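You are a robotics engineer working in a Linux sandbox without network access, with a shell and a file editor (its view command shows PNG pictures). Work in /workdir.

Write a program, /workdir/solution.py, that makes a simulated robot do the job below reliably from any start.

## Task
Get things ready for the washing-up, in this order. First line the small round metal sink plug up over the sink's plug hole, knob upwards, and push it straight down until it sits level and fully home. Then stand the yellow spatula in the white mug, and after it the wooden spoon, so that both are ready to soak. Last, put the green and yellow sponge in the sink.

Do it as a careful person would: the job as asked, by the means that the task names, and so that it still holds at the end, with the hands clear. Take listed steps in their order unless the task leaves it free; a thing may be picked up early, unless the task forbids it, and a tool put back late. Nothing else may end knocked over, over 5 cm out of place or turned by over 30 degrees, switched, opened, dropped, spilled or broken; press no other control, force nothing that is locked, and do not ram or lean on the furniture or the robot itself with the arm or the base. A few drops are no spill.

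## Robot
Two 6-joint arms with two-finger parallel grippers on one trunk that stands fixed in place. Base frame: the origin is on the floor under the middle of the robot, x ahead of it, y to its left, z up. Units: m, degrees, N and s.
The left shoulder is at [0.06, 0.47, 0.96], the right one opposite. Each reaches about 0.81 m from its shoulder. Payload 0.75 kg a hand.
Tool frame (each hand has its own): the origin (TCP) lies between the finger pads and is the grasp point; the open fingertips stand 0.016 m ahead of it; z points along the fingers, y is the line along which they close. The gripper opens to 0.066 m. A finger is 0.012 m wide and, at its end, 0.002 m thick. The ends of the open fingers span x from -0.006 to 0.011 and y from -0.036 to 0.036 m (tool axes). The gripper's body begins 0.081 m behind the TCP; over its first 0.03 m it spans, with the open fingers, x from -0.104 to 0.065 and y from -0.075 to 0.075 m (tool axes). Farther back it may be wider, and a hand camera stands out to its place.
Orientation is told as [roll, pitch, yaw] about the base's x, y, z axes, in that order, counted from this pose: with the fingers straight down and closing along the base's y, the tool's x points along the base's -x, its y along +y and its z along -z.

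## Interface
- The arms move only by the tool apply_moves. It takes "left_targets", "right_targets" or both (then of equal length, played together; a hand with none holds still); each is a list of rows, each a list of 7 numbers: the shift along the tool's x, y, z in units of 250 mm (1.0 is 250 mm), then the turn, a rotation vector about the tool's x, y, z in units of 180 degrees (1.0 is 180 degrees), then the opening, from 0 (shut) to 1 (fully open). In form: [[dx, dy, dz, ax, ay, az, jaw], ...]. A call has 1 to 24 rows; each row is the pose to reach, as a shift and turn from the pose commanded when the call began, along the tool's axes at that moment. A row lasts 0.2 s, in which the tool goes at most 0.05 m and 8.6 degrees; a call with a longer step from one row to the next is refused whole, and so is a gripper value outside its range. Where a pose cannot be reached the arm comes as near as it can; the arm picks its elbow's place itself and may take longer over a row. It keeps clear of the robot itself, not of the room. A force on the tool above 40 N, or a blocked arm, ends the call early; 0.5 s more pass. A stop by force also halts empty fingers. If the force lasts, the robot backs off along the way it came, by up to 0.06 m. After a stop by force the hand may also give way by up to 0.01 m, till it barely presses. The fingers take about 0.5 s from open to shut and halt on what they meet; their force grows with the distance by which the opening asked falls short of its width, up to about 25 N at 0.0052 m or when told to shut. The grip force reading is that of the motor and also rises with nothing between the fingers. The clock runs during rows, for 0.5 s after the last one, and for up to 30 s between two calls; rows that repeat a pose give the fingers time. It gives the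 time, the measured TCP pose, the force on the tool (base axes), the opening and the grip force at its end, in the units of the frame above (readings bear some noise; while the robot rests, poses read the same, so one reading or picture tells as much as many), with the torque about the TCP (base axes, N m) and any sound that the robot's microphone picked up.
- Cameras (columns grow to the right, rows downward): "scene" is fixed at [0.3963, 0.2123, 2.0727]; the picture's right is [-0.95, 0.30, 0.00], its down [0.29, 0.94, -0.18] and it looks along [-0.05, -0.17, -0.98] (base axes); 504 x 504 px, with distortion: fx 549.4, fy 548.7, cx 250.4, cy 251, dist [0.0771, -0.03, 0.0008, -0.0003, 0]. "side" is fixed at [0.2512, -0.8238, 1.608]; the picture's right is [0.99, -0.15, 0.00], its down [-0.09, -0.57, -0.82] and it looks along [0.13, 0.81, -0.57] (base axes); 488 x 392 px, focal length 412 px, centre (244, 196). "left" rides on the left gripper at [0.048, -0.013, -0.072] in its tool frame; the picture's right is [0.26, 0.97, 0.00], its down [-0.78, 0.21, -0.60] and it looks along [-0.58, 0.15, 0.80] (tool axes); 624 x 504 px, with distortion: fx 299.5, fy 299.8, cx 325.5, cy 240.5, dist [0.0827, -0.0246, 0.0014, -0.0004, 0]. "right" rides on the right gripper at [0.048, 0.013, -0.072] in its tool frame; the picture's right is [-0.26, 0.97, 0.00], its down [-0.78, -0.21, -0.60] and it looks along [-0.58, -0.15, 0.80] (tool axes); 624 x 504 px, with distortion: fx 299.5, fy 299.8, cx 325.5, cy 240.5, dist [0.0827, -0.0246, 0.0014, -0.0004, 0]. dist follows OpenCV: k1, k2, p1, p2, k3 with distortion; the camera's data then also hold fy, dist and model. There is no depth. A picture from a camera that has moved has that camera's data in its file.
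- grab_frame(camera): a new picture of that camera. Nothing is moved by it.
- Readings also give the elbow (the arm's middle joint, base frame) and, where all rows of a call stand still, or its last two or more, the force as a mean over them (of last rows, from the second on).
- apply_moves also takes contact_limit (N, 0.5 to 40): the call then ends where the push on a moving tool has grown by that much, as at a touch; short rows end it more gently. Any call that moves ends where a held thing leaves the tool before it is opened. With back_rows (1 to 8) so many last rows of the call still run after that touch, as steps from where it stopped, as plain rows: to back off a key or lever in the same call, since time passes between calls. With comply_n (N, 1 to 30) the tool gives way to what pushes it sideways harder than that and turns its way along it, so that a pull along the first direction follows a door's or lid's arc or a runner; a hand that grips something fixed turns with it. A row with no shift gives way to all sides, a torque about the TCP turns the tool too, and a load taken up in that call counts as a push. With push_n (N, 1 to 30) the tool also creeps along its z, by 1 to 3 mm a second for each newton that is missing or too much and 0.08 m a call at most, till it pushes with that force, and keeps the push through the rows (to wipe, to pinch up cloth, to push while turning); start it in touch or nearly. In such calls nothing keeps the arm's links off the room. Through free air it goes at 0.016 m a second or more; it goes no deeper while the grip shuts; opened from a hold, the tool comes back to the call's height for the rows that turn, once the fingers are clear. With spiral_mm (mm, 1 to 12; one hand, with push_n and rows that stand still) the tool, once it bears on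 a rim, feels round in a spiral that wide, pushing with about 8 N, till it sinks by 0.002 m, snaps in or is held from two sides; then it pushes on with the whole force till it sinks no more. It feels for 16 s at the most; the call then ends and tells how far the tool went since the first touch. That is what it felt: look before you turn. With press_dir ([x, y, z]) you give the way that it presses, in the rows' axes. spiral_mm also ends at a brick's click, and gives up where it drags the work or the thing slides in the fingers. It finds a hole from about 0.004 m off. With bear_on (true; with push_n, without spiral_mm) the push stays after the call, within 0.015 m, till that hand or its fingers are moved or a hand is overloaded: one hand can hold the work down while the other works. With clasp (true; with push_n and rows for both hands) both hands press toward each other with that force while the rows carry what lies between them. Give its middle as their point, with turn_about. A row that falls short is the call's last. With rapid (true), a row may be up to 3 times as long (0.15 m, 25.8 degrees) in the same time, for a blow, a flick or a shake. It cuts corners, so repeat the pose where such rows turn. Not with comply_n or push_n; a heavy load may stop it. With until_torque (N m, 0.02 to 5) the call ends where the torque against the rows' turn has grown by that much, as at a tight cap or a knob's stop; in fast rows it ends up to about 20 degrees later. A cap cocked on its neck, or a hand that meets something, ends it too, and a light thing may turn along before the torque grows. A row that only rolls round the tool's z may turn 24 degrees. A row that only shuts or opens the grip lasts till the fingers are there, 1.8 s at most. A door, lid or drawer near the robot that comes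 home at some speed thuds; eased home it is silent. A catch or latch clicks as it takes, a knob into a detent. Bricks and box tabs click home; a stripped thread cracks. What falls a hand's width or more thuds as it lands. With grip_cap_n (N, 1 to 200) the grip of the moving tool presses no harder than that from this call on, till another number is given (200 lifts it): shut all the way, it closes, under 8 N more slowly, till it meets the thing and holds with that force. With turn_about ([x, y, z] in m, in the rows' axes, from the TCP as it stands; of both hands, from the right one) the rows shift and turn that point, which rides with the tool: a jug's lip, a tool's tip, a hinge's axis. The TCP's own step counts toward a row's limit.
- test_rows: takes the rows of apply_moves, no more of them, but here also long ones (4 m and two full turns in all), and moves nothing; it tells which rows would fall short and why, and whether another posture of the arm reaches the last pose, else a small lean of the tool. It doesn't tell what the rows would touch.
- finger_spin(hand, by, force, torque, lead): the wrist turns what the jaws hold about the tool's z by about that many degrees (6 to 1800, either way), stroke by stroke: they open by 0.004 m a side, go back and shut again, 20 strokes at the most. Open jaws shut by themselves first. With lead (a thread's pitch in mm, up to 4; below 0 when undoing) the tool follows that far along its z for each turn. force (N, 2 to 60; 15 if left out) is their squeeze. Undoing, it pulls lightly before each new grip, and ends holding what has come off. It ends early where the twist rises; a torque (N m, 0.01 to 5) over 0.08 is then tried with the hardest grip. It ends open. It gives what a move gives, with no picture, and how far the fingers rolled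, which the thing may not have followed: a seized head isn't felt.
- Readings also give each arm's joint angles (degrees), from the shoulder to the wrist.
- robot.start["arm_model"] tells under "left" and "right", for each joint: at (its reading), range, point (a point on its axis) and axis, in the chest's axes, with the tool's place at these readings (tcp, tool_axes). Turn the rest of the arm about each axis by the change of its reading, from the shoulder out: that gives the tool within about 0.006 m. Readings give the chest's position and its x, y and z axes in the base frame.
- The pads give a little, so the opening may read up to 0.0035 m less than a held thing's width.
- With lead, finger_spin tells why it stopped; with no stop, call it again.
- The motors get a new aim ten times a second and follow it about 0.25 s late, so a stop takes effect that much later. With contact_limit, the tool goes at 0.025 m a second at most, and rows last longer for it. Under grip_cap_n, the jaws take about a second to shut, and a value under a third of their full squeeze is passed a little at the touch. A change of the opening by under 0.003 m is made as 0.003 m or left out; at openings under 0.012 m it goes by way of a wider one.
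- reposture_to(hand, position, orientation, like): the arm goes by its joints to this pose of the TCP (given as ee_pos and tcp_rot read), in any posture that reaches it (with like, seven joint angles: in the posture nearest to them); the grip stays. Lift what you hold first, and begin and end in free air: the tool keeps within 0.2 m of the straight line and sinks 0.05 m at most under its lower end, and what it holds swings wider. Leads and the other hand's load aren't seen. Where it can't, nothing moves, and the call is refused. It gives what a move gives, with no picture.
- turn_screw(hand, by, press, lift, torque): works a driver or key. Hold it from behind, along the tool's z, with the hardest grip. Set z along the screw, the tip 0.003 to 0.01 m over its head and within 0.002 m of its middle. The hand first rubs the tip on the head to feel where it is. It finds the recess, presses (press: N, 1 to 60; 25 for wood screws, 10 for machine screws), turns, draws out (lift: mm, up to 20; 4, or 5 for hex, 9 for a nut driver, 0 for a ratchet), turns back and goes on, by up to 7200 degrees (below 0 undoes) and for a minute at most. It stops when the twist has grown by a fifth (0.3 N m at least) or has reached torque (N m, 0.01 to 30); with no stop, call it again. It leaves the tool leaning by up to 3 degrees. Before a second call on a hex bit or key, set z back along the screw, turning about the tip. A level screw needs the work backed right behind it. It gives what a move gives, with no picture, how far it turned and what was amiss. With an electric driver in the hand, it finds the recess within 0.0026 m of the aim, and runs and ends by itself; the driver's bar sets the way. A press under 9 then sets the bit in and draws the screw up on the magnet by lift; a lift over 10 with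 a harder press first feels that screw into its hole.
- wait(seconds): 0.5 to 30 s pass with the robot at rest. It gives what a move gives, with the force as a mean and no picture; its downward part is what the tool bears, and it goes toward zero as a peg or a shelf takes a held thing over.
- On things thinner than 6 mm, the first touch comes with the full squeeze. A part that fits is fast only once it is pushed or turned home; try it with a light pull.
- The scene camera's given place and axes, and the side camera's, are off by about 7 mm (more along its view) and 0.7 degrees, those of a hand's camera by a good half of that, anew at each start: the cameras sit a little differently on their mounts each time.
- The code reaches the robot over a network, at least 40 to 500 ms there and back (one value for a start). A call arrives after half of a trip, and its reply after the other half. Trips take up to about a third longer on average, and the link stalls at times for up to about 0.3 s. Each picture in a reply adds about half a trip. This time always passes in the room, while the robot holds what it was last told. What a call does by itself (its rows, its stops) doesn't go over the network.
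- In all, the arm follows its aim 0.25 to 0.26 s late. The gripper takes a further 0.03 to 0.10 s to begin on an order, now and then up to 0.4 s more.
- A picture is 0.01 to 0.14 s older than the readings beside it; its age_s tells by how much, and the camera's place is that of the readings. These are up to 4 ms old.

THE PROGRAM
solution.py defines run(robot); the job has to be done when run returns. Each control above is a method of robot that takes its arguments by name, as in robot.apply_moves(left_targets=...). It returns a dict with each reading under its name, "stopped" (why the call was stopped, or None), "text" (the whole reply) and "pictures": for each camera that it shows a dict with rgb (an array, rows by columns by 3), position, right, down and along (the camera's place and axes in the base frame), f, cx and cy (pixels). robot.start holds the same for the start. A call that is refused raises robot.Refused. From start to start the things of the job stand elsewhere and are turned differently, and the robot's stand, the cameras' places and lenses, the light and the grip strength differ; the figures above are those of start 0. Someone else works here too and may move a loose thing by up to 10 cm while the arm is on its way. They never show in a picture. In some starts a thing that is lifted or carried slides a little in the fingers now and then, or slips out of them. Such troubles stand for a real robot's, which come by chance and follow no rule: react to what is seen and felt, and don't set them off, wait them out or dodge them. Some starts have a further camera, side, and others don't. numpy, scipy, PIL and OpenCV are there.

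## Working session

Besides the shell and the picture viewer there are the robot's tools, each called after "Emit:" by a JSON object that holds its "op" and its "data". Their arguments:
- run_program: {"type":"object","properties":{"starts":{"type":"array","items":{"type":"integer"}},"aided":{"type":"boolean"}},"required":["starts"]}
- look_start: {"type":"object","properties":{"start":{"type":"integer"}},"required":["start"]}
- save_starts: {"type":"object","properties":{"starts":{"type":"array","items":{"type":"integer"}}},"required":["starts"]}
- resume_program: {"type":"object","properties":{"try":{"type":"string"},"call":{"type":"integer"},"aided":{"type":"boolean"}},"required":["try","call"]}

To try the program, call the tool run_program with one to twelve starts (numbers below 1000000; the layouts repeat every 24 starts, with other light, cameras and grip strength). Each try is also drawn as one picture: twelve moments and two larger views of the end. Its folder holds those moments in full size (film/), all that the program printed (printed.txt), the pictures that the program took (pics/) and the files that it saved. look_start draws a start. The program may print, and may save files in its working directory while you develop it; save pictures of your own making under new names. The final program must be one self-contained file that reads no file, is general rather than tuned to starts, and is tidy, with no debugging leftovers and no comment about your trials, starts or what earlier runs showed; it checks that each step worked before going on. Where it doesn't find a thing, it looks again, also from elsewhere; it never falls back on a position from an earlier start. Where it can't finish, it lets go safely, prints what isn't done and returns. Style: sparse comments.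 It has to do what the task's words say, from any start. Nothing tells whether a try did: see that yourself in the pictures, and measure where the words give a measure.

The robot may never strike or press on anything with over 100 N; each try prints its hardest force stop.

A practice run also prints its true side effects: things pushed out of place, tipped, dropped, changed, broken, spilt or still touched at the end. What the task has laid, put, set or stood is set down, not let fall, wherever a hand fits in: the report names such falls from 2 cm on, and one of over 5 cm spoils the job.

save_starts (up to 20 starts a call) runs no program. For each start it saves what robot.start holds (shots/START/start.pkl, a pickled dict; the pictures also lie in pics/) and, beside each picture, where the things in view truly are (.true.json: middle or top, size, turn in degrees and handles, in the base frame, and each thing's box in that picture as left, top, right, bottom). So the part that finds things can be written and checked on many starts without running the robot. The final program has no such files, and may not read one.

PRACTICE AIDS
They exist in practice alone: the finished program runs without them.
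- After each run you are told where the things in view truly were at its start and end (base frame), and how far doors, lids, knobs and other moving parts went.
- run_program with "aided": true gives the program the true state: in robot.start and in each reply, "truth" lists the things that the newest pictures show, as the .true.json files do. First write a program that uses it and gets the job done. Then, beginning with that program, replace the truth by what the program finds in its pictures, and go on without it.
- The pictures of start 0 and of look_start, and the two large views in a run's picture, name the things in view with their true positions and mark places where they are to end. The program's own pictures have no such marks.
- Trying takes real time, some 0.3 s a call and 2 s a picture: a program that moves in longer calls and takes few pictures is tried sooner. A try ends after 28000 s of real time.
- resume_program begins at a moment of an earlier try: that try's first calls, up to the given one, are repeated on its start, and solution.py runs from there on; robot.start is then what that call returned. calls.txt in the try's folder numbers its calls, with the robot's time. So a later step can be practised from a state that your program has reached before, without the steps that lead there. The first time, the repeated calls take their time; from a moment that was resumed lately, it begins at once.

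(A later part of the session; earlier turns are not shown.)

View /workdir/v/a.png

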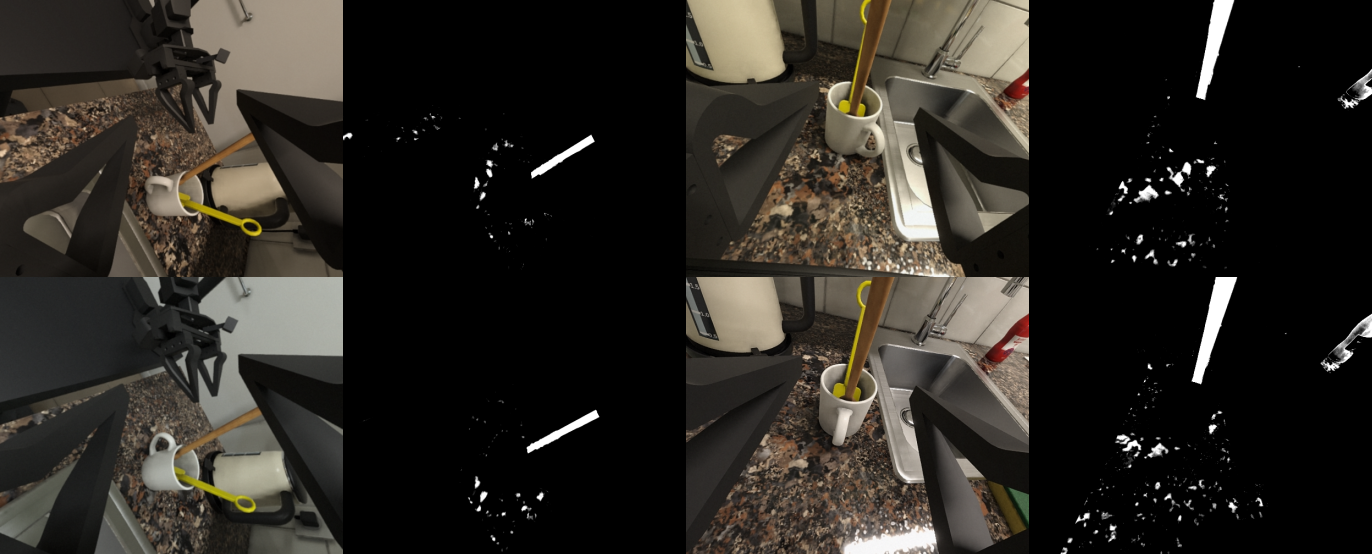

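```bash
cd /workdir && wc -l src/* && cat src/a_core.py
```

```text
   555 src/a_core.py
   309 src/b_see.py
    37 src/base0.py
    60 src/bk.py
    59 src/c_room.py
   219 src/d_job.py
    71 src/dev.py
   414 src/e_steps.py
    19 src/exp1.py
    15 src/exp10.py
    26 src/exp11.py
    24 src/exp12.py
    34 src/exp2.py
    26 src/exp3.py
    29 src/exp4.py
    41 src/exp5.py
    17 src/exp6.py
    13 src/exp7.py
    32 src/exp8.py
    19 src/exp9.py
    23 src/kin0.py
    68 src/vis0.py
  2110 total
"""Plug the sink, stand the spatula and the spoon in the mug, put the sponge in the sink.

All places are kept in the frame of the scene camera's picture of the worktop. The hand cameras
are tied to it by the grain of the stone, and to the fingers by their outline.
"""
from itertools import product

import cv2
import numpy as np
from scipy.linalg import block_diag
from scipy.optimize import least_squares
from scipy.spatial.transform import Rotation

TOP = 0.910
FLOOR = 0.740
BOTTOM, RIM = TOP + 0.008, TOP + 0.095
UP = np.array([0.0, 0.0, 1.0])
rad = np.radians
norm = np.linalg.norm


class Trouble(Exception):
    pass


# ---------------------------------------------------------------- geometry

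def turn(v):
    return cv2.Rodrigues(np.asarray(v, float))[0]


def turn_of(R):
    return Rotation.from_matrix(R).as_rotvec()


def rz(a):
    c, s = np.cos(a), np.sin(a)
    return np.array([[c, -s, 0], [s, c, 0], [0, 0, 1]])


def ry(a):
    c, s = np.cos(a), np.sin(a)
    return np.array([[c, 0, s], [0, 1, 0], [-s, 0, c]])


def aim(yaw, tilt=0.0):
    """Tool axes with the fingers tilted from straight down toward the heading yaw."""
    return rz(yaw) @ ry(np.pi - tilt)


def heading(a):
    return np.array([np.cos(a), np.sin(a), 0.0])


def bearing(v):
    return np.arctan2(v[1], v[0])


def wrap(a):
    return (a + np.pi) % (2 * np.pi) - np.pi


def unit(v):
    return v / (norm(v, axis=-1, keepdims=True) + 1e-12)


def cross(a, b):
    return a[..., [1, 2, 0]] * b[..., [2, 0, 1]] - a[..., [2, 0, 1]] * b[..., [1, 2, 0]]


def at(p, z):
    return np.array([p[0], p[1], z])


def sample(img, uv):
    uv = np.asarray(uv, np.float32)
    flat = uv.reshape(-1, 2)
    rows = np.pad(flat, ((0, -len(flat) % 512), (0, 0))).reshape(-1, 512, 2)
    out = cv2.remap(img, rows, None, cv2.INTER_LINEAR, borderMode=cv2.BORDER_REPLICATE)
    return out.reshape((-1,) + img.shape[2:])[:len(flat)].reshape(uv.shape[:-1] + img.shape[2:])


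def blur(img, sigma):
    return cv2.GaussianBlur(img.astype(np.float32), (0, 0), sigma)


# ---------------------------------------------------------------- cameras

class View:
    def __init__(self, pic):
        self.rgb = np.ascontiguousarray(pic["rgb"][..., :3])
        self.h, self.w = self.rgb.shape[:2]
        self.p = np.array(pic["position"], float)
        u, _, v = np.linalg.svd(np.array([pic["right"], pic["down"], pic["along"]], float).T)
        self.R = u @ v
        self.K = np.array([[pic["f"], 0, pic["cx"]], [0, pic.get("fy", pic["f"]), pic["cy"]], [0, 0, 1.0]])
        self.dist = np.array(pic.get("dist", np.zeros(5)), float)
        self.free = np.ones((self.h, self.w), np.float32)
        self.grey = blur(self.rgb.mean(2), 0.7)

    def project(self, P):
        Q = (np.asarray(P, float) - self.p) @ self.R
        z = np.maximum(Q[..., 2], 1e-4)
        x, y = Q[..., 0] / z, Q[..., 1] / z
        r2 = x * x + y * y
        shrink = np.sqrt(np.minimum(1, 2.6 / (r2 + 1e-12)))
        x, y, r2 = x * shrink, y * shrink, np.minimum(r2, 2.6)
        k1, k2, p1, p2, k3 = self.dist
        g = 1 + r2 * (k1 + r2 * (k2 + r2 * k3))
        u = self.K[0, 0] * (x * g + 2 * p1 * x * y + p2 * (r2 + 2 * x * x)) + self.K[0, 2]
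        v = self.K[1, 1] * (y * g + p1 * (r2 + 2 * y * y) + 2 * p2 * x * y) + self.K[1, 2]
        return np.stack([u, v], -1)

    def rays(self, uv):
        uv = np.asarray(uv, float).reshape(-1, 1, 2)
        n = cv2.undistortPointsIter(uv, self.K, self.dist, None, None, (3, 20, 1e-6)).reshape(-1, 2)
        return np.c_[n, np.ones(len(n))] @ self.R.T

    def sees(self, uv, margin=1):
        inside = ((uv[..., 0] >= margin) & (uv[..., 0] <= self.w - 1 - margin)
                  & (uv[..., 1] >= margin) & (uv[..., 1] <= self.h - 1 - margin))
        return inside & (sample(self.free, uv) > 0.9)

    def hide(self, P):
        cv2.fillConvexPoly(self.free, cv2.convexHull(np.round(self.project(P)).astype(np.int32)), 0)

    def plan(self, grid, z, img=None):
        """The picture as seen from above on the level z, and where it is valid."""
        uv = self.project(grid.points(z)).astype(np.float32)
        size = uv.shape[1::-1]
        fine = cv2.resize(uv, (size[0] * 3, size[1] * 3))
        out = cv2.remap(self.rgb if img is None else img, fine, None, cv2.INTER_LINEAR,
                        borderMode=cv2.BORDER_REPLICATE)
        return cv2.resize(out, size, interpolation=cv2.INTER_AREA), self.sees(uv)


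class Grid:
    def __init__(self, low, high, step):
        self.low, self.step = np.array(low[:2], float), step
        self.shape = tuple(int(n) for n in np.ceil((np.array(high[:2]) - self.low) / step))

    def points(self, z):
        i, j = np.indices(self.shape)
        return np.stack([self.low[0] + i * self.step, self.low[1] + j * self.step, np.full(self.shape, z)], -1)

    def place(self, ij):
        return self.low + np.asarray(ij) * self.step


def edge_points(img, uv, normal, reach, least, sign=1):
    """The strongest step of img along each normal; sign 0 takes steps of either sense."""
    s = np.arange(-reach - 1.5, reach + 1.6, 0.5)
    across, along = uv[:, None] + normal[:, None] * s[None, :, None], normal[:, None, ::-1] * [1, -1]
    line = sum(sample(img, across + t * along) for t in (-2, 0, 2)) / 3
    d = line[:, 2:] - line[:, :-2]
    sign = np.reshape(sign, (-1, 1))
    d = np.where(sign == 0, np.abs(d), d * sign)
    s = s[1:-1]
    k = (d * (1 - 0.3 * (s / (reach + 1)) ** 2))[:, 2:-2].argmax(1) + 2
    i = np.arange(len(k))
    w = np.maximum(np.stack([d[i, k + j] for j in range(-2, 3)], 1), 0) ** 2
    off = s[k] + (w * np.arange(-2, 3) * 0.5).sum(1) / (w.sum(1) + 1e-9)
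    return uv + normal * off[:, None], d[i, k] > least


def normals(view, P, T):
    uv = view.project(P)
    t = unit(view.project(P + 1e-4 * T) - uv)
    return uv, np.stack([-t[..., 1], t[..., 0]], -1)


def grain(img):
    g = np.log(img.astype(np.float32) + 12)
    return blur(g, 0.7) - blur(g, 3.5)


def speckle(plan):
    """How grainy a plan view is, in the direction in which it is least so."""
    g = np.log(plan.astype(np.float32).mean(2) + 12)
    return np.sqrt(np.maximum(cv2.cornerMinEigenVal(g, 5, ksize=3), 0))


def grain_matches(view, scene, grid, reach):
    """Pairs of worktop points: where the hand camera puts a patch, and where the scene camera does."""
    ref = grain(scene.plan(grid, TOP)[0])
    img, ok = view.plan(grid, TOP)
    h = 7
    ok &= norm(grid.points(TOP) - view.p, axis=-1) < 3.2 * (view.p[2] - TOP)
    ok = cv2.erode(ok.astype(np.uint8), np.ones((2 * h + 1, 2 * h + 1), np.uint8)) > 0
    ok &= cv2.blur((speckle(img) > 0.06).astype(np.float32), (2 * h + 3, 2 * h + 3)) > 0.93
    img = grain(img)
    m = h + reach
    ok[:m], ok[-m - 1:], ok[:, :m], ok[:, -m - 1:] = False, False, False, False
    stride = int(np.clip(np.sqrt(ok.sum() / 260), 4, 12))
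    pairs = []
    for i, j in np.argwhere(ok[::stride, ::stride]) * stride:
        c = cv2.matchTemplate(ref[i - m:i + m + 1, j - m:j + m + 1], img[i - h:i + h + 1, j - h:j + h + 1],
                              cv2.TM_CCOEFF_NORMED)
        _, best, _, (b, a) = cv2.minMaxLoc(c)
        if best < 0.5 or min(a, b) < 1 or max(a, b) >= 2 * reach:
            continue
        da = 0.5 * (c[a - 1, b] - c[a + 1, b]) / min(c[a - 1, b] + c[a + 1, b] - 2 * best, -1e-6)
        db = 0.5 * (c[a, b - 1] - c[a, b + 1]) / min(c[a, b - 1] + c[a, b + 1] - 2 * best, -1e-6)
        pairs.append([grid.place((i, j)), grid.place((i + a + da - reach, j + b + db - reach))])
    return np.array(pairs).reshape(-1, 2, 2), stride


def register(view, scene, tcp, cov):
    """Shift and turn (about tcp) that put the view in the scene's frame, and what is known of it."""
    p0, R0 = view.p, view.R
    middle = p0 + 0.1 * R0[:, 2]
    grid = Grid(middle - 0.27, middle + 0.27, 0.002)
    prior = np.linalg.cholesky(np.linalg.inv(cov)).T
    x = np.zeros(6)
    wide = 26 if np.sqrt(cov.diagonal()[:2].max()) > 0.006 else 10
    for reach, tol in ((wide, 3.5), (5, 2.0), (3, 1.3)):
        pairs, stride = grain_matches(view, scene, grid, reach)
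        keep = None
        if len(pairs) >= 14:
            keep = cv2.estimateAffine2D(pairs[:, 0] * 1000, pairs[:, 1] * 1000, ransacReprojThreshold=tol)[1]
        if keep is None or keep.sum() < max(14, 0.12 * len(pairs)):
            view.p, view.R = p0, R0
            return None
        pairs = pairs[keep.ravel() > 0]
        rays = (np.c_[pairs[:, 0], np.full(len(pairs), TOP)] - view.p) @ view.R @ R0.T
        sigma = 0.0004 * max(1.0, 12 / stride)

        def misfit(x):
            E = turn(x[3:])
            p, d = tcp + x[:3] + E @ (p0 - tcp), rays @ E.T
            e = (p + d * ((TOP - p[2]) / d[:, 2:]))[:, :2] - pairs[:, 1]
            return np.r_[e.ravel() / sigma, prior @ x]

        fit = least_squares(misfit, x, loss="soft_l1", x_scale=0.001)
        x = fit.x
        view.p, view.R = tcp + x[:3] + turn(x[3:]) @ (p0 - tcp), turn(x[3:]) @ R0
    if norm(prior @ x) > 9 or np.median(np.abs(fit.fun[:-6])) * sigma > 0.0006:
        view.p, view.R = p0, R0
        return None
    J = fit.jac[:-6]
    info = J.T @ J + np.diag([1 / 0.05 ** 2] * 3 + [1 / 0.2 ** 2] * 3)
    return x + np.linalg.solve(info, prior.T @ prior @ x), np.linalg.inv(info)


# Outline of an open finger in the tool's axes: back edge, end, front edge.
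FINGER = np.array([[[0.0155, 0.0508, -0.020], [0.0083, 0.0350, 0.016]],
                   [[0.0083, 0.0331, 0.016], [-0.0015, 0.0330, 0.016]],
                   [[-0.0015, 0.0330, 0.016], [-0.0255, 0.0397, -0.050]]])


def fit_mount(view):
    """Corrects a view that is given in the tool's axes by the outline of the open fingers."""
    P, T = [], []
    for side in (1, -1):
        for (a, b), t in zip(FINGER * [1, side, 1], (np.linspace(0.1, 0.9, 14), np.linspace(0.3, 0.8, 5),
                                                     np.linspace(0.1, 0.9, 14))):
            P += list(a + (b - a) * t[:, None])
            T += [unit(b - a) * side] * len(t)
    P, T = np.array(P), np.array(T)
    p0, R0 = view.p, view.R
    n = normals(view, P, T)[1]
    dark = blur(view.grey < 50, 3)
    span = np.arange(-13.5, 13.6, 1.5) / 1000
    shifts = np.stack(np.meshgrid(span, span, span), -1).reshape(-1, 3)
    uv = view.project(P - shifts[:, None])
    x = np.r_[shifts[(sample(dark, uv - 5 * n) - sample(dark, uv + 5 * n)).mean(1).argmax()], 0, 0, 0]

    def outline(x):
        view.p, view.R = p0 + x[:3], turn(x[3:]) @ R0
        return normals(view, P, T)

    for reach in (12, 6, 3):
        uv, n = outline(x)
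        e, ok = edge_points(view.grey, uv, n, reach, 5)
        ok &= view.sees(uv, reach) & (sample(view.grey, e - 4 * n) < 65)

        def misfit(x):
            uv, n = outline(x)
            return np.r_[((e - uv) * n).sum(1)[ok] / 0.3, x[:3] / 0.004, x[3:] / 0.005]

        fit = least_squares(misfit, x, loss="cauchy", f_scale=reach / 2, x_scale=0.001)
        x = fit.x
    outline(x)
    return (np.abs(fit.fun[:-6]) < 2.5).sum() >= 0.65 * len(P)


def finger_mask(view, width):
    """1 where the fingers don't hide the room; the view is given in the tool's axes."""
    free = np.ones((view.h, view.w), np.float32)
    shape = np.array([[0.0083, 0.033, 0.016], [0.0083, 0.035, 0.016], [-0.0015, 0.033, 0.016],
                      [0.0155, 0.051, -0.020], [0.024, 0.068, -0.045], [0.022, 0.036, -0.05],
                      [-0.0255, 0.0397, -0.05], [-0.036, 0.042, -0.08], [-0.03, 0.07, -0.08]])
    shape[:, 1] += (width - 0.066) / 2
    for side in (1, -1):
        S = shape * [1, side, 1]
        for a in S:
            for b in S:
                t = np.linspace(0, 1, 6)[:, None]
                uv = view.project(np.r_[a + (b - a) * t, [S.mean(0)]])
                cv2.fillConvexPoly(free, cv2.convexHull(np.round(uv).astype(np.int32)), 0)
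    return cv2.erode(free, np.ones((7, 7), np.uint8))


# ---------------------------------------------------------------- arms

OPEN = 0.066
UPPER, FORE, HAND, BEND = 0.3059, 0.300, 0.200, rad(11.3)
LOW = rad([-170, -100, 35, -168, 12, -171])
HIGH = rad([170, 67, 165, 168, 121, 171])
SMOOTH = np.array([0.001] * 3 + [0.005] * 3) ** 2


def softness(q):
    """How far each joint's aim stands from the joint under its weight, and by friction to either side."""
    a, b, c = np.sin([q[1] + BEND, q[1] + q[2], q[1] + q[2] + q[4]])
    return (rad([0, -0.83 * a - 0.89 * b - 0.27 * c, -0.06 * a - 0.25 * b - 0.07 * c, 0, 0, 0]),
            rad([0.17, 0.67 + 0.5 * abs(a), 0.42, 0.23, 0.12, 0.15]))


class Arm:
    """One arm. Joint angles are those read, mirrored on the left; poses are true ones."""

    def __init__(self, robot, hand, shared):
        self.robot, self.hand, self.shared = robot, hand, shared
        self.side = 1 if hand == "left" else -1
        self.sign = np.array([-1, 1, 1, -1, 1, -1.0]) if hand == "left" else np.ones(6)
        self.shoulder = np.array(robot.start["arm_model"][hand]["point"][1]) + robot.start["chest position"]
        self.lead = np.zeros(6)
        self.jaw = 1.0
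        self.thing = self.held = self.taken = None
        self.tone = None
        self.mount = None
        self.mounted = False
        self.fixes = []

    def read(self, name):
        return self.shared["reading"][f"{self.hand}_{name}"]

    def holds(self):
        if self.read("width") < 0.002 or self.jaw > 0:
            self.thing = None
        return self.thing is not None

    def load(self, q):
        if self.thing is None:
            return np.zeros((0, 4))
        p, R = self.pose(q)
        return self.thing.balls(p + R @ self.held[0], R @ self.held[1])

    @property
    def q(self):
        q = rad(np.delete(self.read("joint angles"), 2)) * self.sign
        p, _, axes, points = self.chain(q)
        J = cross(axes, p - points).T
        return q + J.T @ np.linalg.solve(J @ J.T + 0.01 * np.eye(3), self.read("ee_pos") - p)

    def chain(self, q):
        A = rz(q[0])
        elbow = self.shoulder + A @ ry(q[1] + BEND)[:, 2] * UPPER
        B = A @ ry(q[1] + q[2])
        wrist = elbow + B[:, 2] * FORE
        C = B @ rz(q[3])
        R = C @ ry(q[4]) @ rz(q[5])
        axes = np.array([UP, A[:, 1], A[:, 1], B[:, 2], C[:, 1], R[:, 2]])
        return wrist + R[:, 2] * HAND, R, axes, np.array([self.shoulder, self.shoulder, elbow, wrist, wrist, wrist])

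    def inverse(self, p, R):
        w = p - HAND * R[:, 2] - self.shoulder
        e = np.arccos(np.clip((w @ w - UPPER ** 2 - FORE ** 2) / (2 * UPPER * FORE), -1, 1))
        a = np.arctan2(norm(w[:2]), w[2]) - np.arctan2(FORE * np.sin(e), UPPER + FORE * np.cos(e))
        M = (rz(bearing(w)) @ ry(a + e)).T @ R
        return np.array([bearing(w), a - BEND, e + BEND, np.arctan2(M[1, 2], M[0, 2]),
                         np.arccos(np.clip(M[2, 2], -1, 1)), np.arctan2(M[2, 1], -M[2, 0])])

    # The error of the read pose: offsets of the joints and of the scene's frame, and a smooth rest.
    def causes(self, q):
        p, _, axes, points = self.chain(q)
        A = np.zeros((6, 14))
        A[:3, :6], A[3:, :6] = cross(axes, p - points).T, axes.T
        A[:3, 6:9] = np.eye(3)
        x, y, z = p - [0.4, 0, TOP]
        A[:, 9] = -y, x, 0, 0, 0, 1
        A[:3, 10] = x, y, z
        A[:2, 11], A[:2, 12] = (x, -y), (y, x)
        A[:, 13] = A[:, 1] * norm((p - self.shoulder)[:2])
        return A * np.r_[rad([1.1, 0.7, 0.7, 2.5, 2.2, 2.2]), 0.014, 0.014, 0.003, 0.012, 0.01, 0.003, 0.003, 0.01]

    @staticmethod
    def nearness(qa, qb):
        return np.exp(-0.5 * np.sum(((qa - qb) / [0.7, 0.7, 0.7, 0.7, 0.7, 1.5]) ** 2, axis=-1))

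    def kinship(self, qa, qb):
        return self.causes(qa) @ self.causes(qb).T + self.nearness(qa, qb) * np.diag(SMOOTH)

    def learn(self, q, error, cov):
        self.fixes = self.fixes[-24:] + [(q, error, cov + np.diag([0.0005 ** 2] * 3 + [0.002 ** 2] * 3))]
        self.postures = np.array([fix[0] for fix in self.fixes])
        A = np.vstack([self.causes(q) for q in self.postures])
        near = self.nearness(self.postures[:, None], self.postures)
        self.gain = np.linalg.inv(A @ A.T + np.kron(near, np.diag(SMOOTH)) + block_diag(*[f[2] for f in self.fixes]))
        weights = self.gain @ np.concatenate([fix[1] for fix in self.fixes])
        self.offsets, self.rests = A.T @ weights, weights.reshape(-1, 6) * SMOOTH

    def error(self, q):
        if not self.fixes:
            return np.zeros(6)
        return self.causes(q) @ self.offsets + self.nearness(self.postures, q) @ self.rests

    def doubt(self, q):
        cov = self.kinship(q, q) + np.diag([0.001 ** 2] * 3 + [0.004 ** 2] * 3)
        if self.fixes:
            k = np.hstack([self.kinship(q, other) for other in self.postures])
            cov -= k @ self.gain @ k.T
        return cov

    def pose(self, q=None):
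        q = self.q if q is None else q
        p, R = self.chain(q)[:2]
        e = self.error(q)
        return p + e[:3], turn(e[3:]) @ R

    def solve(self, p, R):
        q = self.inverse(p, R)
        for _ in range(2):
            e = self.error(q)
            q = self.inverse(p - e[:3], turn(-e[3:]) @ R)
        return q

    @staticmethod
    def spare(q):
        return min((q - LOW).min(), (HIGH - q).min())

    def call(self, name, **args):
        reply = getattr(self.robot, name)(**args)
        if "left_ee_pos" in reply:
            self.shared["reading"] = reply
        return reply

    def follow(self, path, pace=1.0, share=1.0):
        """Runs through joint angles, leading each joint by its friction; gives the reason of a stop."""
        path = np.array([self.q] + list(path))
        leads, mark, way = [self.lead], path[0].copy(), np.zeros(6)
        for q in path[1:]:
            moved = np.abs(q - mark) > rad(0.05)
            way = np.where(moved, np.sign(q - mark), way)
            stick = softness(q)[1]
            leads.append(np.where(way == 0, leads[-1], way * np.clip(way * self.lead, share * stick, stick)))
            mark = np.where(moved, q, mark)
        aims = path + np.array(leads) + [softness(q)[0] for q in path]
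        aimed = aims[0]
        poses = [self.chain(q)[:2] for q in aims]
        cost = np.cumsum([0] + [max(norm(b[0] - a[0]) / 0.04, norm(turn_of(a[1].T @ b[1])) / rad(7),
                                    np.abs(qb - qa).max() / rad(10), 1e-6)
                                for a, b, qa, qb in zip(poses, poses[1:], aims, aims[1:])]) / pace
        ease = np.array([0.0, 0.1, 0.4, 1.0])
        marks = np.r_[np.linspace(0, max(cost[-1] - 1, 0), int(np.ceil(max(cost[-1] - 1, 0))) + 1)[1:],
                      cost[-1] - min(cost[-1], 1) * ease[2::-1]]
        aims = np.stack([np.interp(marks, cost, column) for column in aims.T], 1)
        for part in np.array_split(aims, int(np.ceil(len(aims) / 24))):
            p0, R0 = self.chain(aimed)[:2]
            rows = [[*map(float, R0.T @ (p - p0) / 0.25), *map(float, turn_of(R0.T @ R) / np.pi), self.jaw]
                    for p, R in (self.chain(q)[:2] for q in part)]
            stop = self.call("apply_moves", **{self.hand + "_targets": rows})["stopped"]
            if stop:
                self.lead = np.zeros(6)
                return stop
            aimed = part[-1]
        q = self.q
        sag, stick = softness(q)
        slid = (q - path[0]) * way > rad(0.08)
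        self.lead = np.where(slid, way * stick, np.clip(aimed - q - sag, -stick, stick))
        return None

    def line(self, p, R, start=None):
        p0, R0 = start or self.pose()
        w = turn_of(R @ R0.T)
        n = int(max(1, norm(p - p0) / 0.015, norm(w) / rad(5)))
        return [self.solve(p0 + (p - p0) * t, turn(w * t) @ R0) for t in np.arange(1, n + 1) / n]

    def arc(self, q, start=None):
        q0 = self.q if start is None else start
        n = int(max(1, np.abs(q - q0).max() / rad(4)))
        return [q0 + (q - q0) * t for t in np.arange(1, n + 1) / n]

    def settle(self, p, R, tol):
        for _ in range(5):
            p1, R1 = self.pose()
            twisted = norm(turn_of(R1 @ R.T)) > rad(1.5)
            if norm(p1 - p) < tol and not twisted:
                break
            stop = self.follow([self.solve(p, R if twisted else R1)], share=0.6)
            if stop:
                return stop
        return None

    def go(self, p, R, pace=1.0, tol=None):
        for _ in range(3):
            stop = self.follow(self.line(p, R), pace) or (tol and self.settle(p, R, tol))
            if not (stop and "left the tool" in stop and self.holds()):
                break
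        return stop

    def shift(self, step, pace=1.0, tol=None):
        p, R = self.pose()
        return self.go(p + step, R, pace, tol)

    def lower(self, p, R, beyond):
        """Comes down to a pose, or onto what lies in the way just above it."""
        for _ in range(3):
            stop = self.go(p - beyond * UP, R, 0.4)
            if stop or self.pose()[0][2] < p[2] + 0.002:
                break
        return stop

    def nudge(self, step, shares):
        """Moves the aim alone, to press on something or to ease off."""
        row = self.pose()[1].T @ step / 0.25
        rows = [[*map(float, row * share), 0, 0, 0, self.jaw] for share in shares]
        return self.call("apply_moves", **{self.hand + "_targets": rows})["stopped"]

    def grip(self, width):
        self.jaw = float(np.clip(width / OPEN, 0, 1))
        for _ in range(4):
            before = self.read("width")
            self.call("apply_moves", **{self.hand + "_targets": [[0] * 6 + [self.jaw]] * 2})
            if min(abs(self.read("width") - before), abs(self.read("width") - width)) < 0.002:
                break
        self.holds()
        return self.read("width")

    def look(self, fix=True):
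        """A picture of the hand's camera, placed in the scene's frame."""
        self.call("wait", seconds=0.5)
        view = View(self.robot.grab_frame(camera=self.hand)["pictures"][self.hand])
        q = self.q
        if not self.mounted:
            p, R = self.chain(q)[:2]
            view.p, view.R = R.T @ (view.p - p), R.T @ view.R
            self.mount = view.p, view.R
            if self.read("width") > 0.0645 and fit_mount(view):
                self.mount, self.mounted = (view.p, view.R), True
        view.p, view.R = self.mount
        view.free = finger_mask(view, self.read("width"))
        p, R = self.pose(q)
        view.p, view.R, view.fixed = p + R @ self.mount[0], R @ self.mount[1], False
        if fix and self.mounted:
            found = register(view, self.shared["scene"], p, self.doubt(q))
            if found:
                x, cov = found
                p0, R0 = self.chain(q)[:2]
                self.learn(q, np.r_[p + x[:3] - p0, turn_of(turn(x[3:]) @ R @ R0.T)], cov)
                view.fixed = True
        view.tool_R = view.R @ self.mount[1].T
        view.tool_p = view.p - view.tool_R @ self.mount[0]
        return view
```

```bash
cd /workdir && cat src/b_see.py
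```

```text
# ---------------------------------------------------------------- finding things

def ramp(x, low, high):
    return np.clip((x - low) / (high - low), 0, 1)


def stone_tone(view, grid):
    """The usual log colour of the worktop, against which other colours are judged."""
    plan, ok = view.plan(grid, TOP)
    ok &= cv2.erode((speckle(plan) > 0.06).astype(np.uint8), np.ones((7, 7), np.uint8)) > 0
    return np.median(np.log(blur(plan, 1.5) + 8)[ok], axis=0) if ok.sum() > 200 else None


def hues(view):
    g = np.log(blur(view.rgb, 0.6) + 8) - view.tone.astype(np.float32)
    return g[..., 0] - g[..., 1], g[..., 2] - g[..., 1], g[..., 1]


def yellow(view, shade=0.0):
    red, blue, light = hues(view)
    return ramp(-blue, 0.2, 0.6) * ramp(-red, -0.25, -0.08) * ramp(red, -0.55, -0.35) * ramp(light + shade, -0.3, 0.1)


def wooden(view, shade=0.0):
    red, blue, light = hues(view)
    return (ramp(red, 0.0, 0.09) * ramp(red - blue, 0.12, 0.32) * ramp(blue, -0.9, -0.65)
            * ramp(light + shade, -0.4, 0.1))


def green(view):
    red, blue, light = hues(view)
    return ramp(-red, 0.25, 0.5) * ramp(-blue, -0.35, -0.15) * ramp(blue, -1.0, -0.7) * ramp(light, -1.2, -0.8)


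def foam(view):
    return ramp(yellow(view, 0.4), 0.1, 0.5)


def fit_outline(shots, outline, x0, sigma, reaches, least):
    """Moves a model until its outline lies on the edges of the shots, pairs of a view and an image.

    outline(x, view) gives points, tangents and the sense of the step. Also gives the share of the
    visible outline that fits, and the share of the outline that is visible.
    """
    x0, sigma = np.array(x0, float), np.array(sigma, float)
    x, fits, seen = x0, 0.0, 0.0
    for reach in reaches:
        edges, visible = [], []
        for view, img in shots:
            P, T, sense = outline(x, view)
            uv, n = normals(view, P, T)
            pixels = max(2.0, reach * view.K[0, 0] / norm(P.mean(0) - view.p))
            e, ok = edge_points(img, uv, n, pixels, least, sense)
            visible.append(view.sees(uv, 3) & view.sees(e, 3))
            edges.append((view, e, n, ok & visible[-1]))

        def misfit(x):
            off = [((e - view.project(outline(x, view)[0])) * n).sum(1)[ok] for view, e, n, ok in edges]
            return np.concatenate(off)

        def weighted(x):
            off, soft = misfit(x), max(0.7, pixels / 4)
            return np.r_[np.sign(off) * soft * np.sqrt(np.log1p((off / soft) ** 2)), (x - x0) / sigma]

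        visible = np.concatenate(visible)
        if sum(edge[3].sum() for edge in edges) < 8:
            return x0, 0.0, visible.mean()
        x = least_squares(weighted, x, x_scale=sigma, max_nfev=20).x
        fits, seen = (np.abs(misfit(x)) < max(1.0, pixels / 2.5)).sum() / visible.sum(), visible.mean()
    return x, fits, seen


def circles(middle, rings, R=np.eye(3), count=72):
    """The outline of rings, each a radius, a height and the sense of its step."""
    a = np.linspace(0, 2 * np.pi, count, endpoint=False)
    out, along = np.c_[np.cos(a), np.sin(a), 0 * a] @ R.T, np.c_[-np.sin(a), np.cos(a), 0 * a] @ R.T
    return (np.vstack([middle + r * out + z * R[:, 2] for r, z, _ in rings]), np.tile(along, (len(rings), 1)),
            np.repeat([ring[2] for ring in rings], count))


class Round:
    """A round thing, known by the bands in which the brightness rises (1), falls (-1) or just steps (0)."""

    step, length = 0.002, 0.1

    def __init__(self, name, height, bands, rings, least):
        self.name, self.height, self.bands, self.rings, self.least = name, height, bands, rings, least

    def scores(self, view, grid, z):
        plan, ok = view.plan(grid, z + self.height)
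        a, b = np.gradient(blur(np.log(plan.astype(np.float32).mean(2) + 12), 0.0012 / grid.step))
        size = np.hypot(a, b) + 13 * grid.step
        a, b = a / size * ok, b / size * ok
        h = int(0.05 / grid.step)
        i, j = np.mgrid[-h:h + 1, -h:h + 1]
        r, t = np.hypot(i, j) * grid.step, np.arctan2(j, i)
        signed, plain = np.zeros(r.shape), np.zeros(r.shape)
        for inner, outer, sense, weight in self.bands:
            w = ramp(r, inner - grid.step, inner) * ramp(-r, -outer - grid.step, -outer)
            signed += w / w.sum() * weight * sense
            plain += w / w.sum() * weight * (sense == 0)
        parts = ((a, signed * np.cos(t)), (b, signed * np.sin(t)),
                 (a * a - b * b, plain * np.cos(2 * t)), (2 * a * b, plain * np.sin(2 * t)))
        return sum(cv2.filter2D(f, -1, k.astype(np.float32), borderType=cv2.BORDER_CONSTANT) for f, k in parts)

    def search(self, view, grid, z, allowed=True, angle=0.0):
        """Score and foot of the best match; the heading is only passed on."""
        score = np.where(allowed, self.scores(view, grid, z), -1)
        ij = np.unravel_index(score.argmax(), score.shape)
        return float(score[ij]), at(grid.place(ij), z), angle

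    def refine(self, view, p, angle, slack):
        p, fits, seen = fit_outline([(view, np.log(view.grey + 12))], lambda x, _: circles(x, self.rings), p,
                                    [0.01, 0.01, slack], (0.004, 0.002, 0.001), 0.025)
        return p, angle, fits, seen


class Plug(Round):
    # Rings: radius, height, and the weights of an edge along the ring and of roughness on it.
    PROFILE = [(0.0334, 0.0047, 0.43, 0), (0.0268, 0.008, 0.23, 0), (0.022, 0.009, 0, -0.17),
               (0.018, 0.0098, 0, -0.17), (0.014, 0.0105, 0, -0.17), (0.0098, 0.021, 0.33, 0), (0.005, 0.026, 0, 0.15)]

    def balls(self, foot, R):
        return np.array([[*(foot + R @ (0.026 * heading(a) + 0.008 * UP)), 0.008] for a in rad(np.arange(0, 360, 45))])

    def match(self, view, p, span):
        """Score and foot of the best place near p: edges on rim, crease and knob, and a smooth dome."""
        down, right = np.gradient(np.log(view.grey + 12))
        step = 0.0007 if span < 0.02 else 0.0012
        shifts = Grid((-span, -span), (span, span), step).points(0).reshape(-1, 3)
        knob, score = p + 0.021 * UP, 0
        for radius, z, edge, rough in self.PROFILE:
            P, T, _ = circles(p, [(radius, z, 0)], count=48)
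            clear = (z > 0.02) | (norm(cross(P - knob, unit(knob - view.p)), axis=1) > 0.0125)
            n = normals(view, P[clear], T[clear])[1]
            uv = view.project(P[clear] + shifts[:, None])
            a, b, seen = sample(right, uv), sample(down, uv), view.sees(uv)
            across, along, power = a * n[:, 0] + b * n[:, 1], a * n[:, 1] - b * n[:, 0], a * a + b * b
            value = edge * (across ** 2 - along ** 2) / (power + 0.02 ** 2) + rough * power / (power + 0.04 ** 2)
            score += (value * seen).sum(1) / np.maximum(seen.sum(1), 24 if edge else 12)
        return float(score.max()), p + shifts[score.argmax()]

    def search(self, view, grid, z, allowed=True, angle=0.0):
        score, found = np.where(allowed, self.scores(view, grid, z), -1).astype(np.float32), []
        for _ in range(4):
            i, j = np.unravel_index(score.argmax(), score.shape)
            fine, p = self.match(view, at(grid.place((i, j)), z), 0.008)
            found.append(((float(score[i, j]) + fine) / 2, p, angle))
            cv2.circle(score, (int(j), int(i)), int(0.015 / grid.step), -1, -1)
        return max(found, key=lambda f: f[0])


class Long:
    """A flat lying thing, known by its colour and by its half width along its length, head first."""

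    step = 0.003

    def __init__(self, name, height, thick, colour, table, least):
        self.name, self.height, self.thick, self.colour, self.least = name, height, thick, colour, least
        self.s, self.half = np.array(table, float).T / 1000
        self.length = self.s[-1]

    def width(self, s):
        return np.interp(s, self.s, self.half)

    def template(self, angle, step):
        h = int((self.length / 2 + 0.025) / step)
        i, j = np.mgrid[-h:h + 1, -h:h + 1] * step
        s = self.length / 2 - (i * np.cos(angle) + j * np.sin(angle))
        out = np.maximum(np.abs(j * np.cos(angle) - i * np.sin(angle)) - self.width(s),
                         np.maximum(-s, s - self.length))
        weight = np.minimum(1, 0.012 / self.width(s))
        inside, around = ramp(-out, 0, step) * weight, ramp(out, step, 2 * step) * ramp(-out, -0.014, -0.011)
        return (inside / inside.sum()).astype(np.float32), (around / around.sum()).astype(np.float32)

    def search(self, view, grid, z, allowed=True, angle=None):
        """Score, middle of the foot and heading of the head of the best match, near the angle if given."""
        plan, ok = view.plan(grid, z + self.height, self.colour(view))
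        within, without = (plan - 0.4) * ok, (plan - 0.6) * ok

        def best(angles):
            found = []
            for a in angles:
                inside, around = self.template(a, grid.step)
                score = np.where(allowed, cv2.filter2D(within, -1, inside, borderType=cv2.BORDER_CONSTANT)
                                 - 0.67 * cv2.filter2D(without, -1, around, borderType=cv2.BORDER_CONSTANT), -1)
                ij = np.unravel_index(score.argmax(), score.shape)
                found.append((float(score[ij]), at(grid.place(ij), z), float(wrap(a))))
            return max(found, key=lambda f: f[0])

        if angle is not None:
            return best(angle + rad(np.arange(-6, 6.1, 1)))
        angle = best(rad(np.arange(0, 360, 5)))[2]
        return best([angle + rad(a + b) for a in (0, 180) for b in np.arange(-3, 3.1, 1)])

    def axis(self, middle, R, s):
        return middle + np.multiply.outer(self.length / 2 - s, R[:, 0])

    def side(self, middle, R, view, s):
        """From the axis to the edge as the view sees it; R's x points to the head, its z is across the flat."""
        _, y, z = unit(cross(view.p - middle, R[:, 0])) @ R
        a, b = self.width(s), np.full(len(s), self.thick)
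        return np.c_[0 * a, a * a * y, b * b * z] @ R.T / np.hypot(a * y, b * z)[:, None]

    def outline(self, middle, R, view):
        s, ends = np.linspace(0.003, self.length - 0.003, int(self.length / 0.004)), np.array([0, self.length])
        axis = self.axis(middle, R, s)
        side, ahead, behind, cap = (self.side(middle, R, view, t) for t in (s, s + 0.001, s - 0.001, ends))
        slope = (ahead - behind) / 0.002
        caps = self.axis(middle, R, ends)[:, None] + cap[:, None] * np.linspace(-0.8, 0.8, 11)[:, None]
        T = np.r_[slope - R[:, 0], slope + R[:, 0], np.repeat(cap * [[1], [-1]], 11, 0)]
        return np.r_[axis + side, axis - side, caps[0], caps[1]], unit(T), -1

    def refine(self, view, p, angle, slack):
        x, fits, seen = fit_outline([(view, self.colour(view))],
                                    lambda x, v: self.outline(x[:3] + self.height * UP, rz(x[3]), v),
                                    np.r_[p, angle], [0.01, 0.01, slack, 0.1], (0.005, 0.003, 0.002), 0.08)
        return x[:3], x[3], fits, seen

    def balls(self, middle, R):
        s = np.linspace(0.6 * self.half.max(), self.length - max(0.008, 0.6 * self.half[-1]), int(self.length / 0.02))
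        return np.c_[self.axis(middle, R, s), self.width(s)]

    def in_air(self, view, middle, R, pivot):
        """Middle, axes and score of the thing where it may have slid and swung about the pivot."""
        img = self.colour(view, 0.8)

        def moved(x):
            E = turn(R @ x[3:])
            return pivot + E @ (middle + R @ x[:3] - pivot), E @ R

        soft, s = blur(img, 1.0), np.arange(0.002, self.length, 0.004)
        beyond = np.r_[-np.arange(0.004, 0.03, 0.002), self.length + np.arange(0.004, 0.03, 0.002)]
        weight = np.r_[np.ones(2 * len(s)), -np.ones(2 * len(s) + len(beyond))] / (2 * len(s))
        slides, depths = np.meshgrid(np.arange(-0.044, 0.045, 0.004), np.arange(-0.006, 0.007, 0.002))
        shifts = np.c_[slides.ravel(), 0 * slides.ravel(), depths.ravel()]
        found = []
        for swing in rad(np.arange(-45, 45.1, 1.0)):
            p, E = moved(np.r_[0, 0, 0, 0, swing, 0])
            axis, side = self.axis(p, E, s), self.side(p, E, view, s)
            out = side + 0.005 * unit(side)
            P = np.r_[axis + 0.6 * side, axis - 0.6 * side, axis + out, axis - out, self.axis(p, E, beyond)]
            uv = view.project(P + (shifts @ E.T)[:, None])
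            score = (sample(soft, uv) * view.sees(uv)) @ weight - 0.6 * norm(shifts, axis=1)
            found.append((float(score.max()), np.r_[shifts[score.argmax()], 0, swing, 0]))
        score, x = max(found, key=lambda f: f[0])
        x = fit_outline([(view, img)], lambda x, v: self.outline(*moved(x), v), x,
                        [0.005, 0.0002, 0.001, 0.03, 0.05, 0.002], (0.004, 0.002), 0.08)[0]
        return (*moved(x * [1, 0, 1, 0, 1, 0]), score)

    def in_mug(self, views, mug):
        """Middle, axes and score of the best match among the ways it can stand in the mug."""
        disc = Grid((-0.032, -0.032), (0.033, 0.033), 0.004).points(0).reshape(-1, 3)
        disc = disc[norm(disc, axis=1) < 0.033]
        tips = np.repeat(at(mug, BOTTOM) + disc, len(disc), 0)
        ups = unit(np.tile(at(mug, RIM) + disc, (len(disc), 1)) - tips)
        P = tips[:, None] + ups[:, None] * np.linspace(0.11, self.length - 0.03, 10)[:, None]
        total, count = 0, 0
        for view in views:
            uv = view.project(P)
            seen, img = view.sees(uv), self.colour(view, 0.8)
            total += (sample(np.minimum(1, 1.3 * blur(img, 1.0)), uv) * seen).sum(1)
            count += seen.sum(1)
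        score = total / np.maximum(count, 8 * len(views))
        k = score.argmax()
        z = unit(cross(cross(UP, ups[k] + [1e-6, 0, 0]), ups[k]))
        return tips[k] + ups[k] * self.length / 2, np.c_[-ups[k], cross(ups[k], z), z], float(score[k])


class Sponge(Long):
    """Lies with its green or its yellow face up, or stands on its side."""

    def __init__(self):
        flat, on_side = [(0, 30.5), (91, 30.5)], [(0, 16.5), (91, 16.5)]
        super().__init__("sponge", 0.032, 0.0005, green, flat, 0.6)
        self.looks = [Long(self.name, height, self.thick, colour, table, self.least) for height, colour, table in (
            (0.032, green, flat), (0.032, foam, flat),
            (0.058, lambda view: np.minimum(1, green(view) + foam(view)), on_side))]

    def search(self, *args):
        return max((look.search(*args) for look in self.looks), key=lambda found: found[0])

    def refine(self, *args):
        return max((look.refine(*args) for look in self.looks), key=lambda found: found[2])


def handle_side(view, p):
    """The heading of the handle of the mug that stands at p."""
    angles = rad(np.arange(0, 360, 6))
    along = np.array([heading(a) for a in angles])[:, None]
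    line = p + 0.075 * UP + along * np.linspace(0.052, 0.07, 6)[:, None]
    middle, a, b = (np.log(sample(view.grey, view.project(line + t * cross(UP, along))) + 12)
                    for t in (0, 0.015, -0.015))
    return angles[(middle.min(1) - (a + b).mean(1) / 2 + 0.5 * middle.mean(1)).argmax()]


HOLE = Round("plug hole", 0.0, [(0.019, 0.021, -1, 0.33), (0.028, 0.030, 1, 0.33), (0.044, 0.047, 1, 0.33)],
             [(0.0449, 0.0, 1)], 0.35)
PLUG = Plug("plug", 0.005, [(0.008, 0.013, 1, 0.25), (0.026, 0.034, -1, 0.45), (0.026, 0.035, 0, 0.6)],
            [(0.0334, 0.0047, 0)], 0.35)
MUG = Round("mug", 0.095, [(0.033, 0.035, 1, 0.4), (0.040, 0.042, -1, 0.4), (0.033, 0.042, 0, 0.3)],
            [(0.0353, 0.095, 1), (0.040, 0.095, -1)], 0.38)
SPATULA = Long("spatula", 0.0035, 0.0025, yellow, [(0, 16), (6, 22), (63, 22), (68, 16), (69, 8), (174, 6),
                                                   (179, 11), (189, 15), (199, 11), (204, 3)], 0.5)
SPOON = Long("spoon", 0.007, 0.0055, wooden, [(0, 3), (4, 10), (12, 17), (26, 22.5), (43, 24.5), (60, 22.5),
                                              (74, 17), (82, 10), (88, 6), (299, 6)], 0.55)
SPONGE = Sponge()
```

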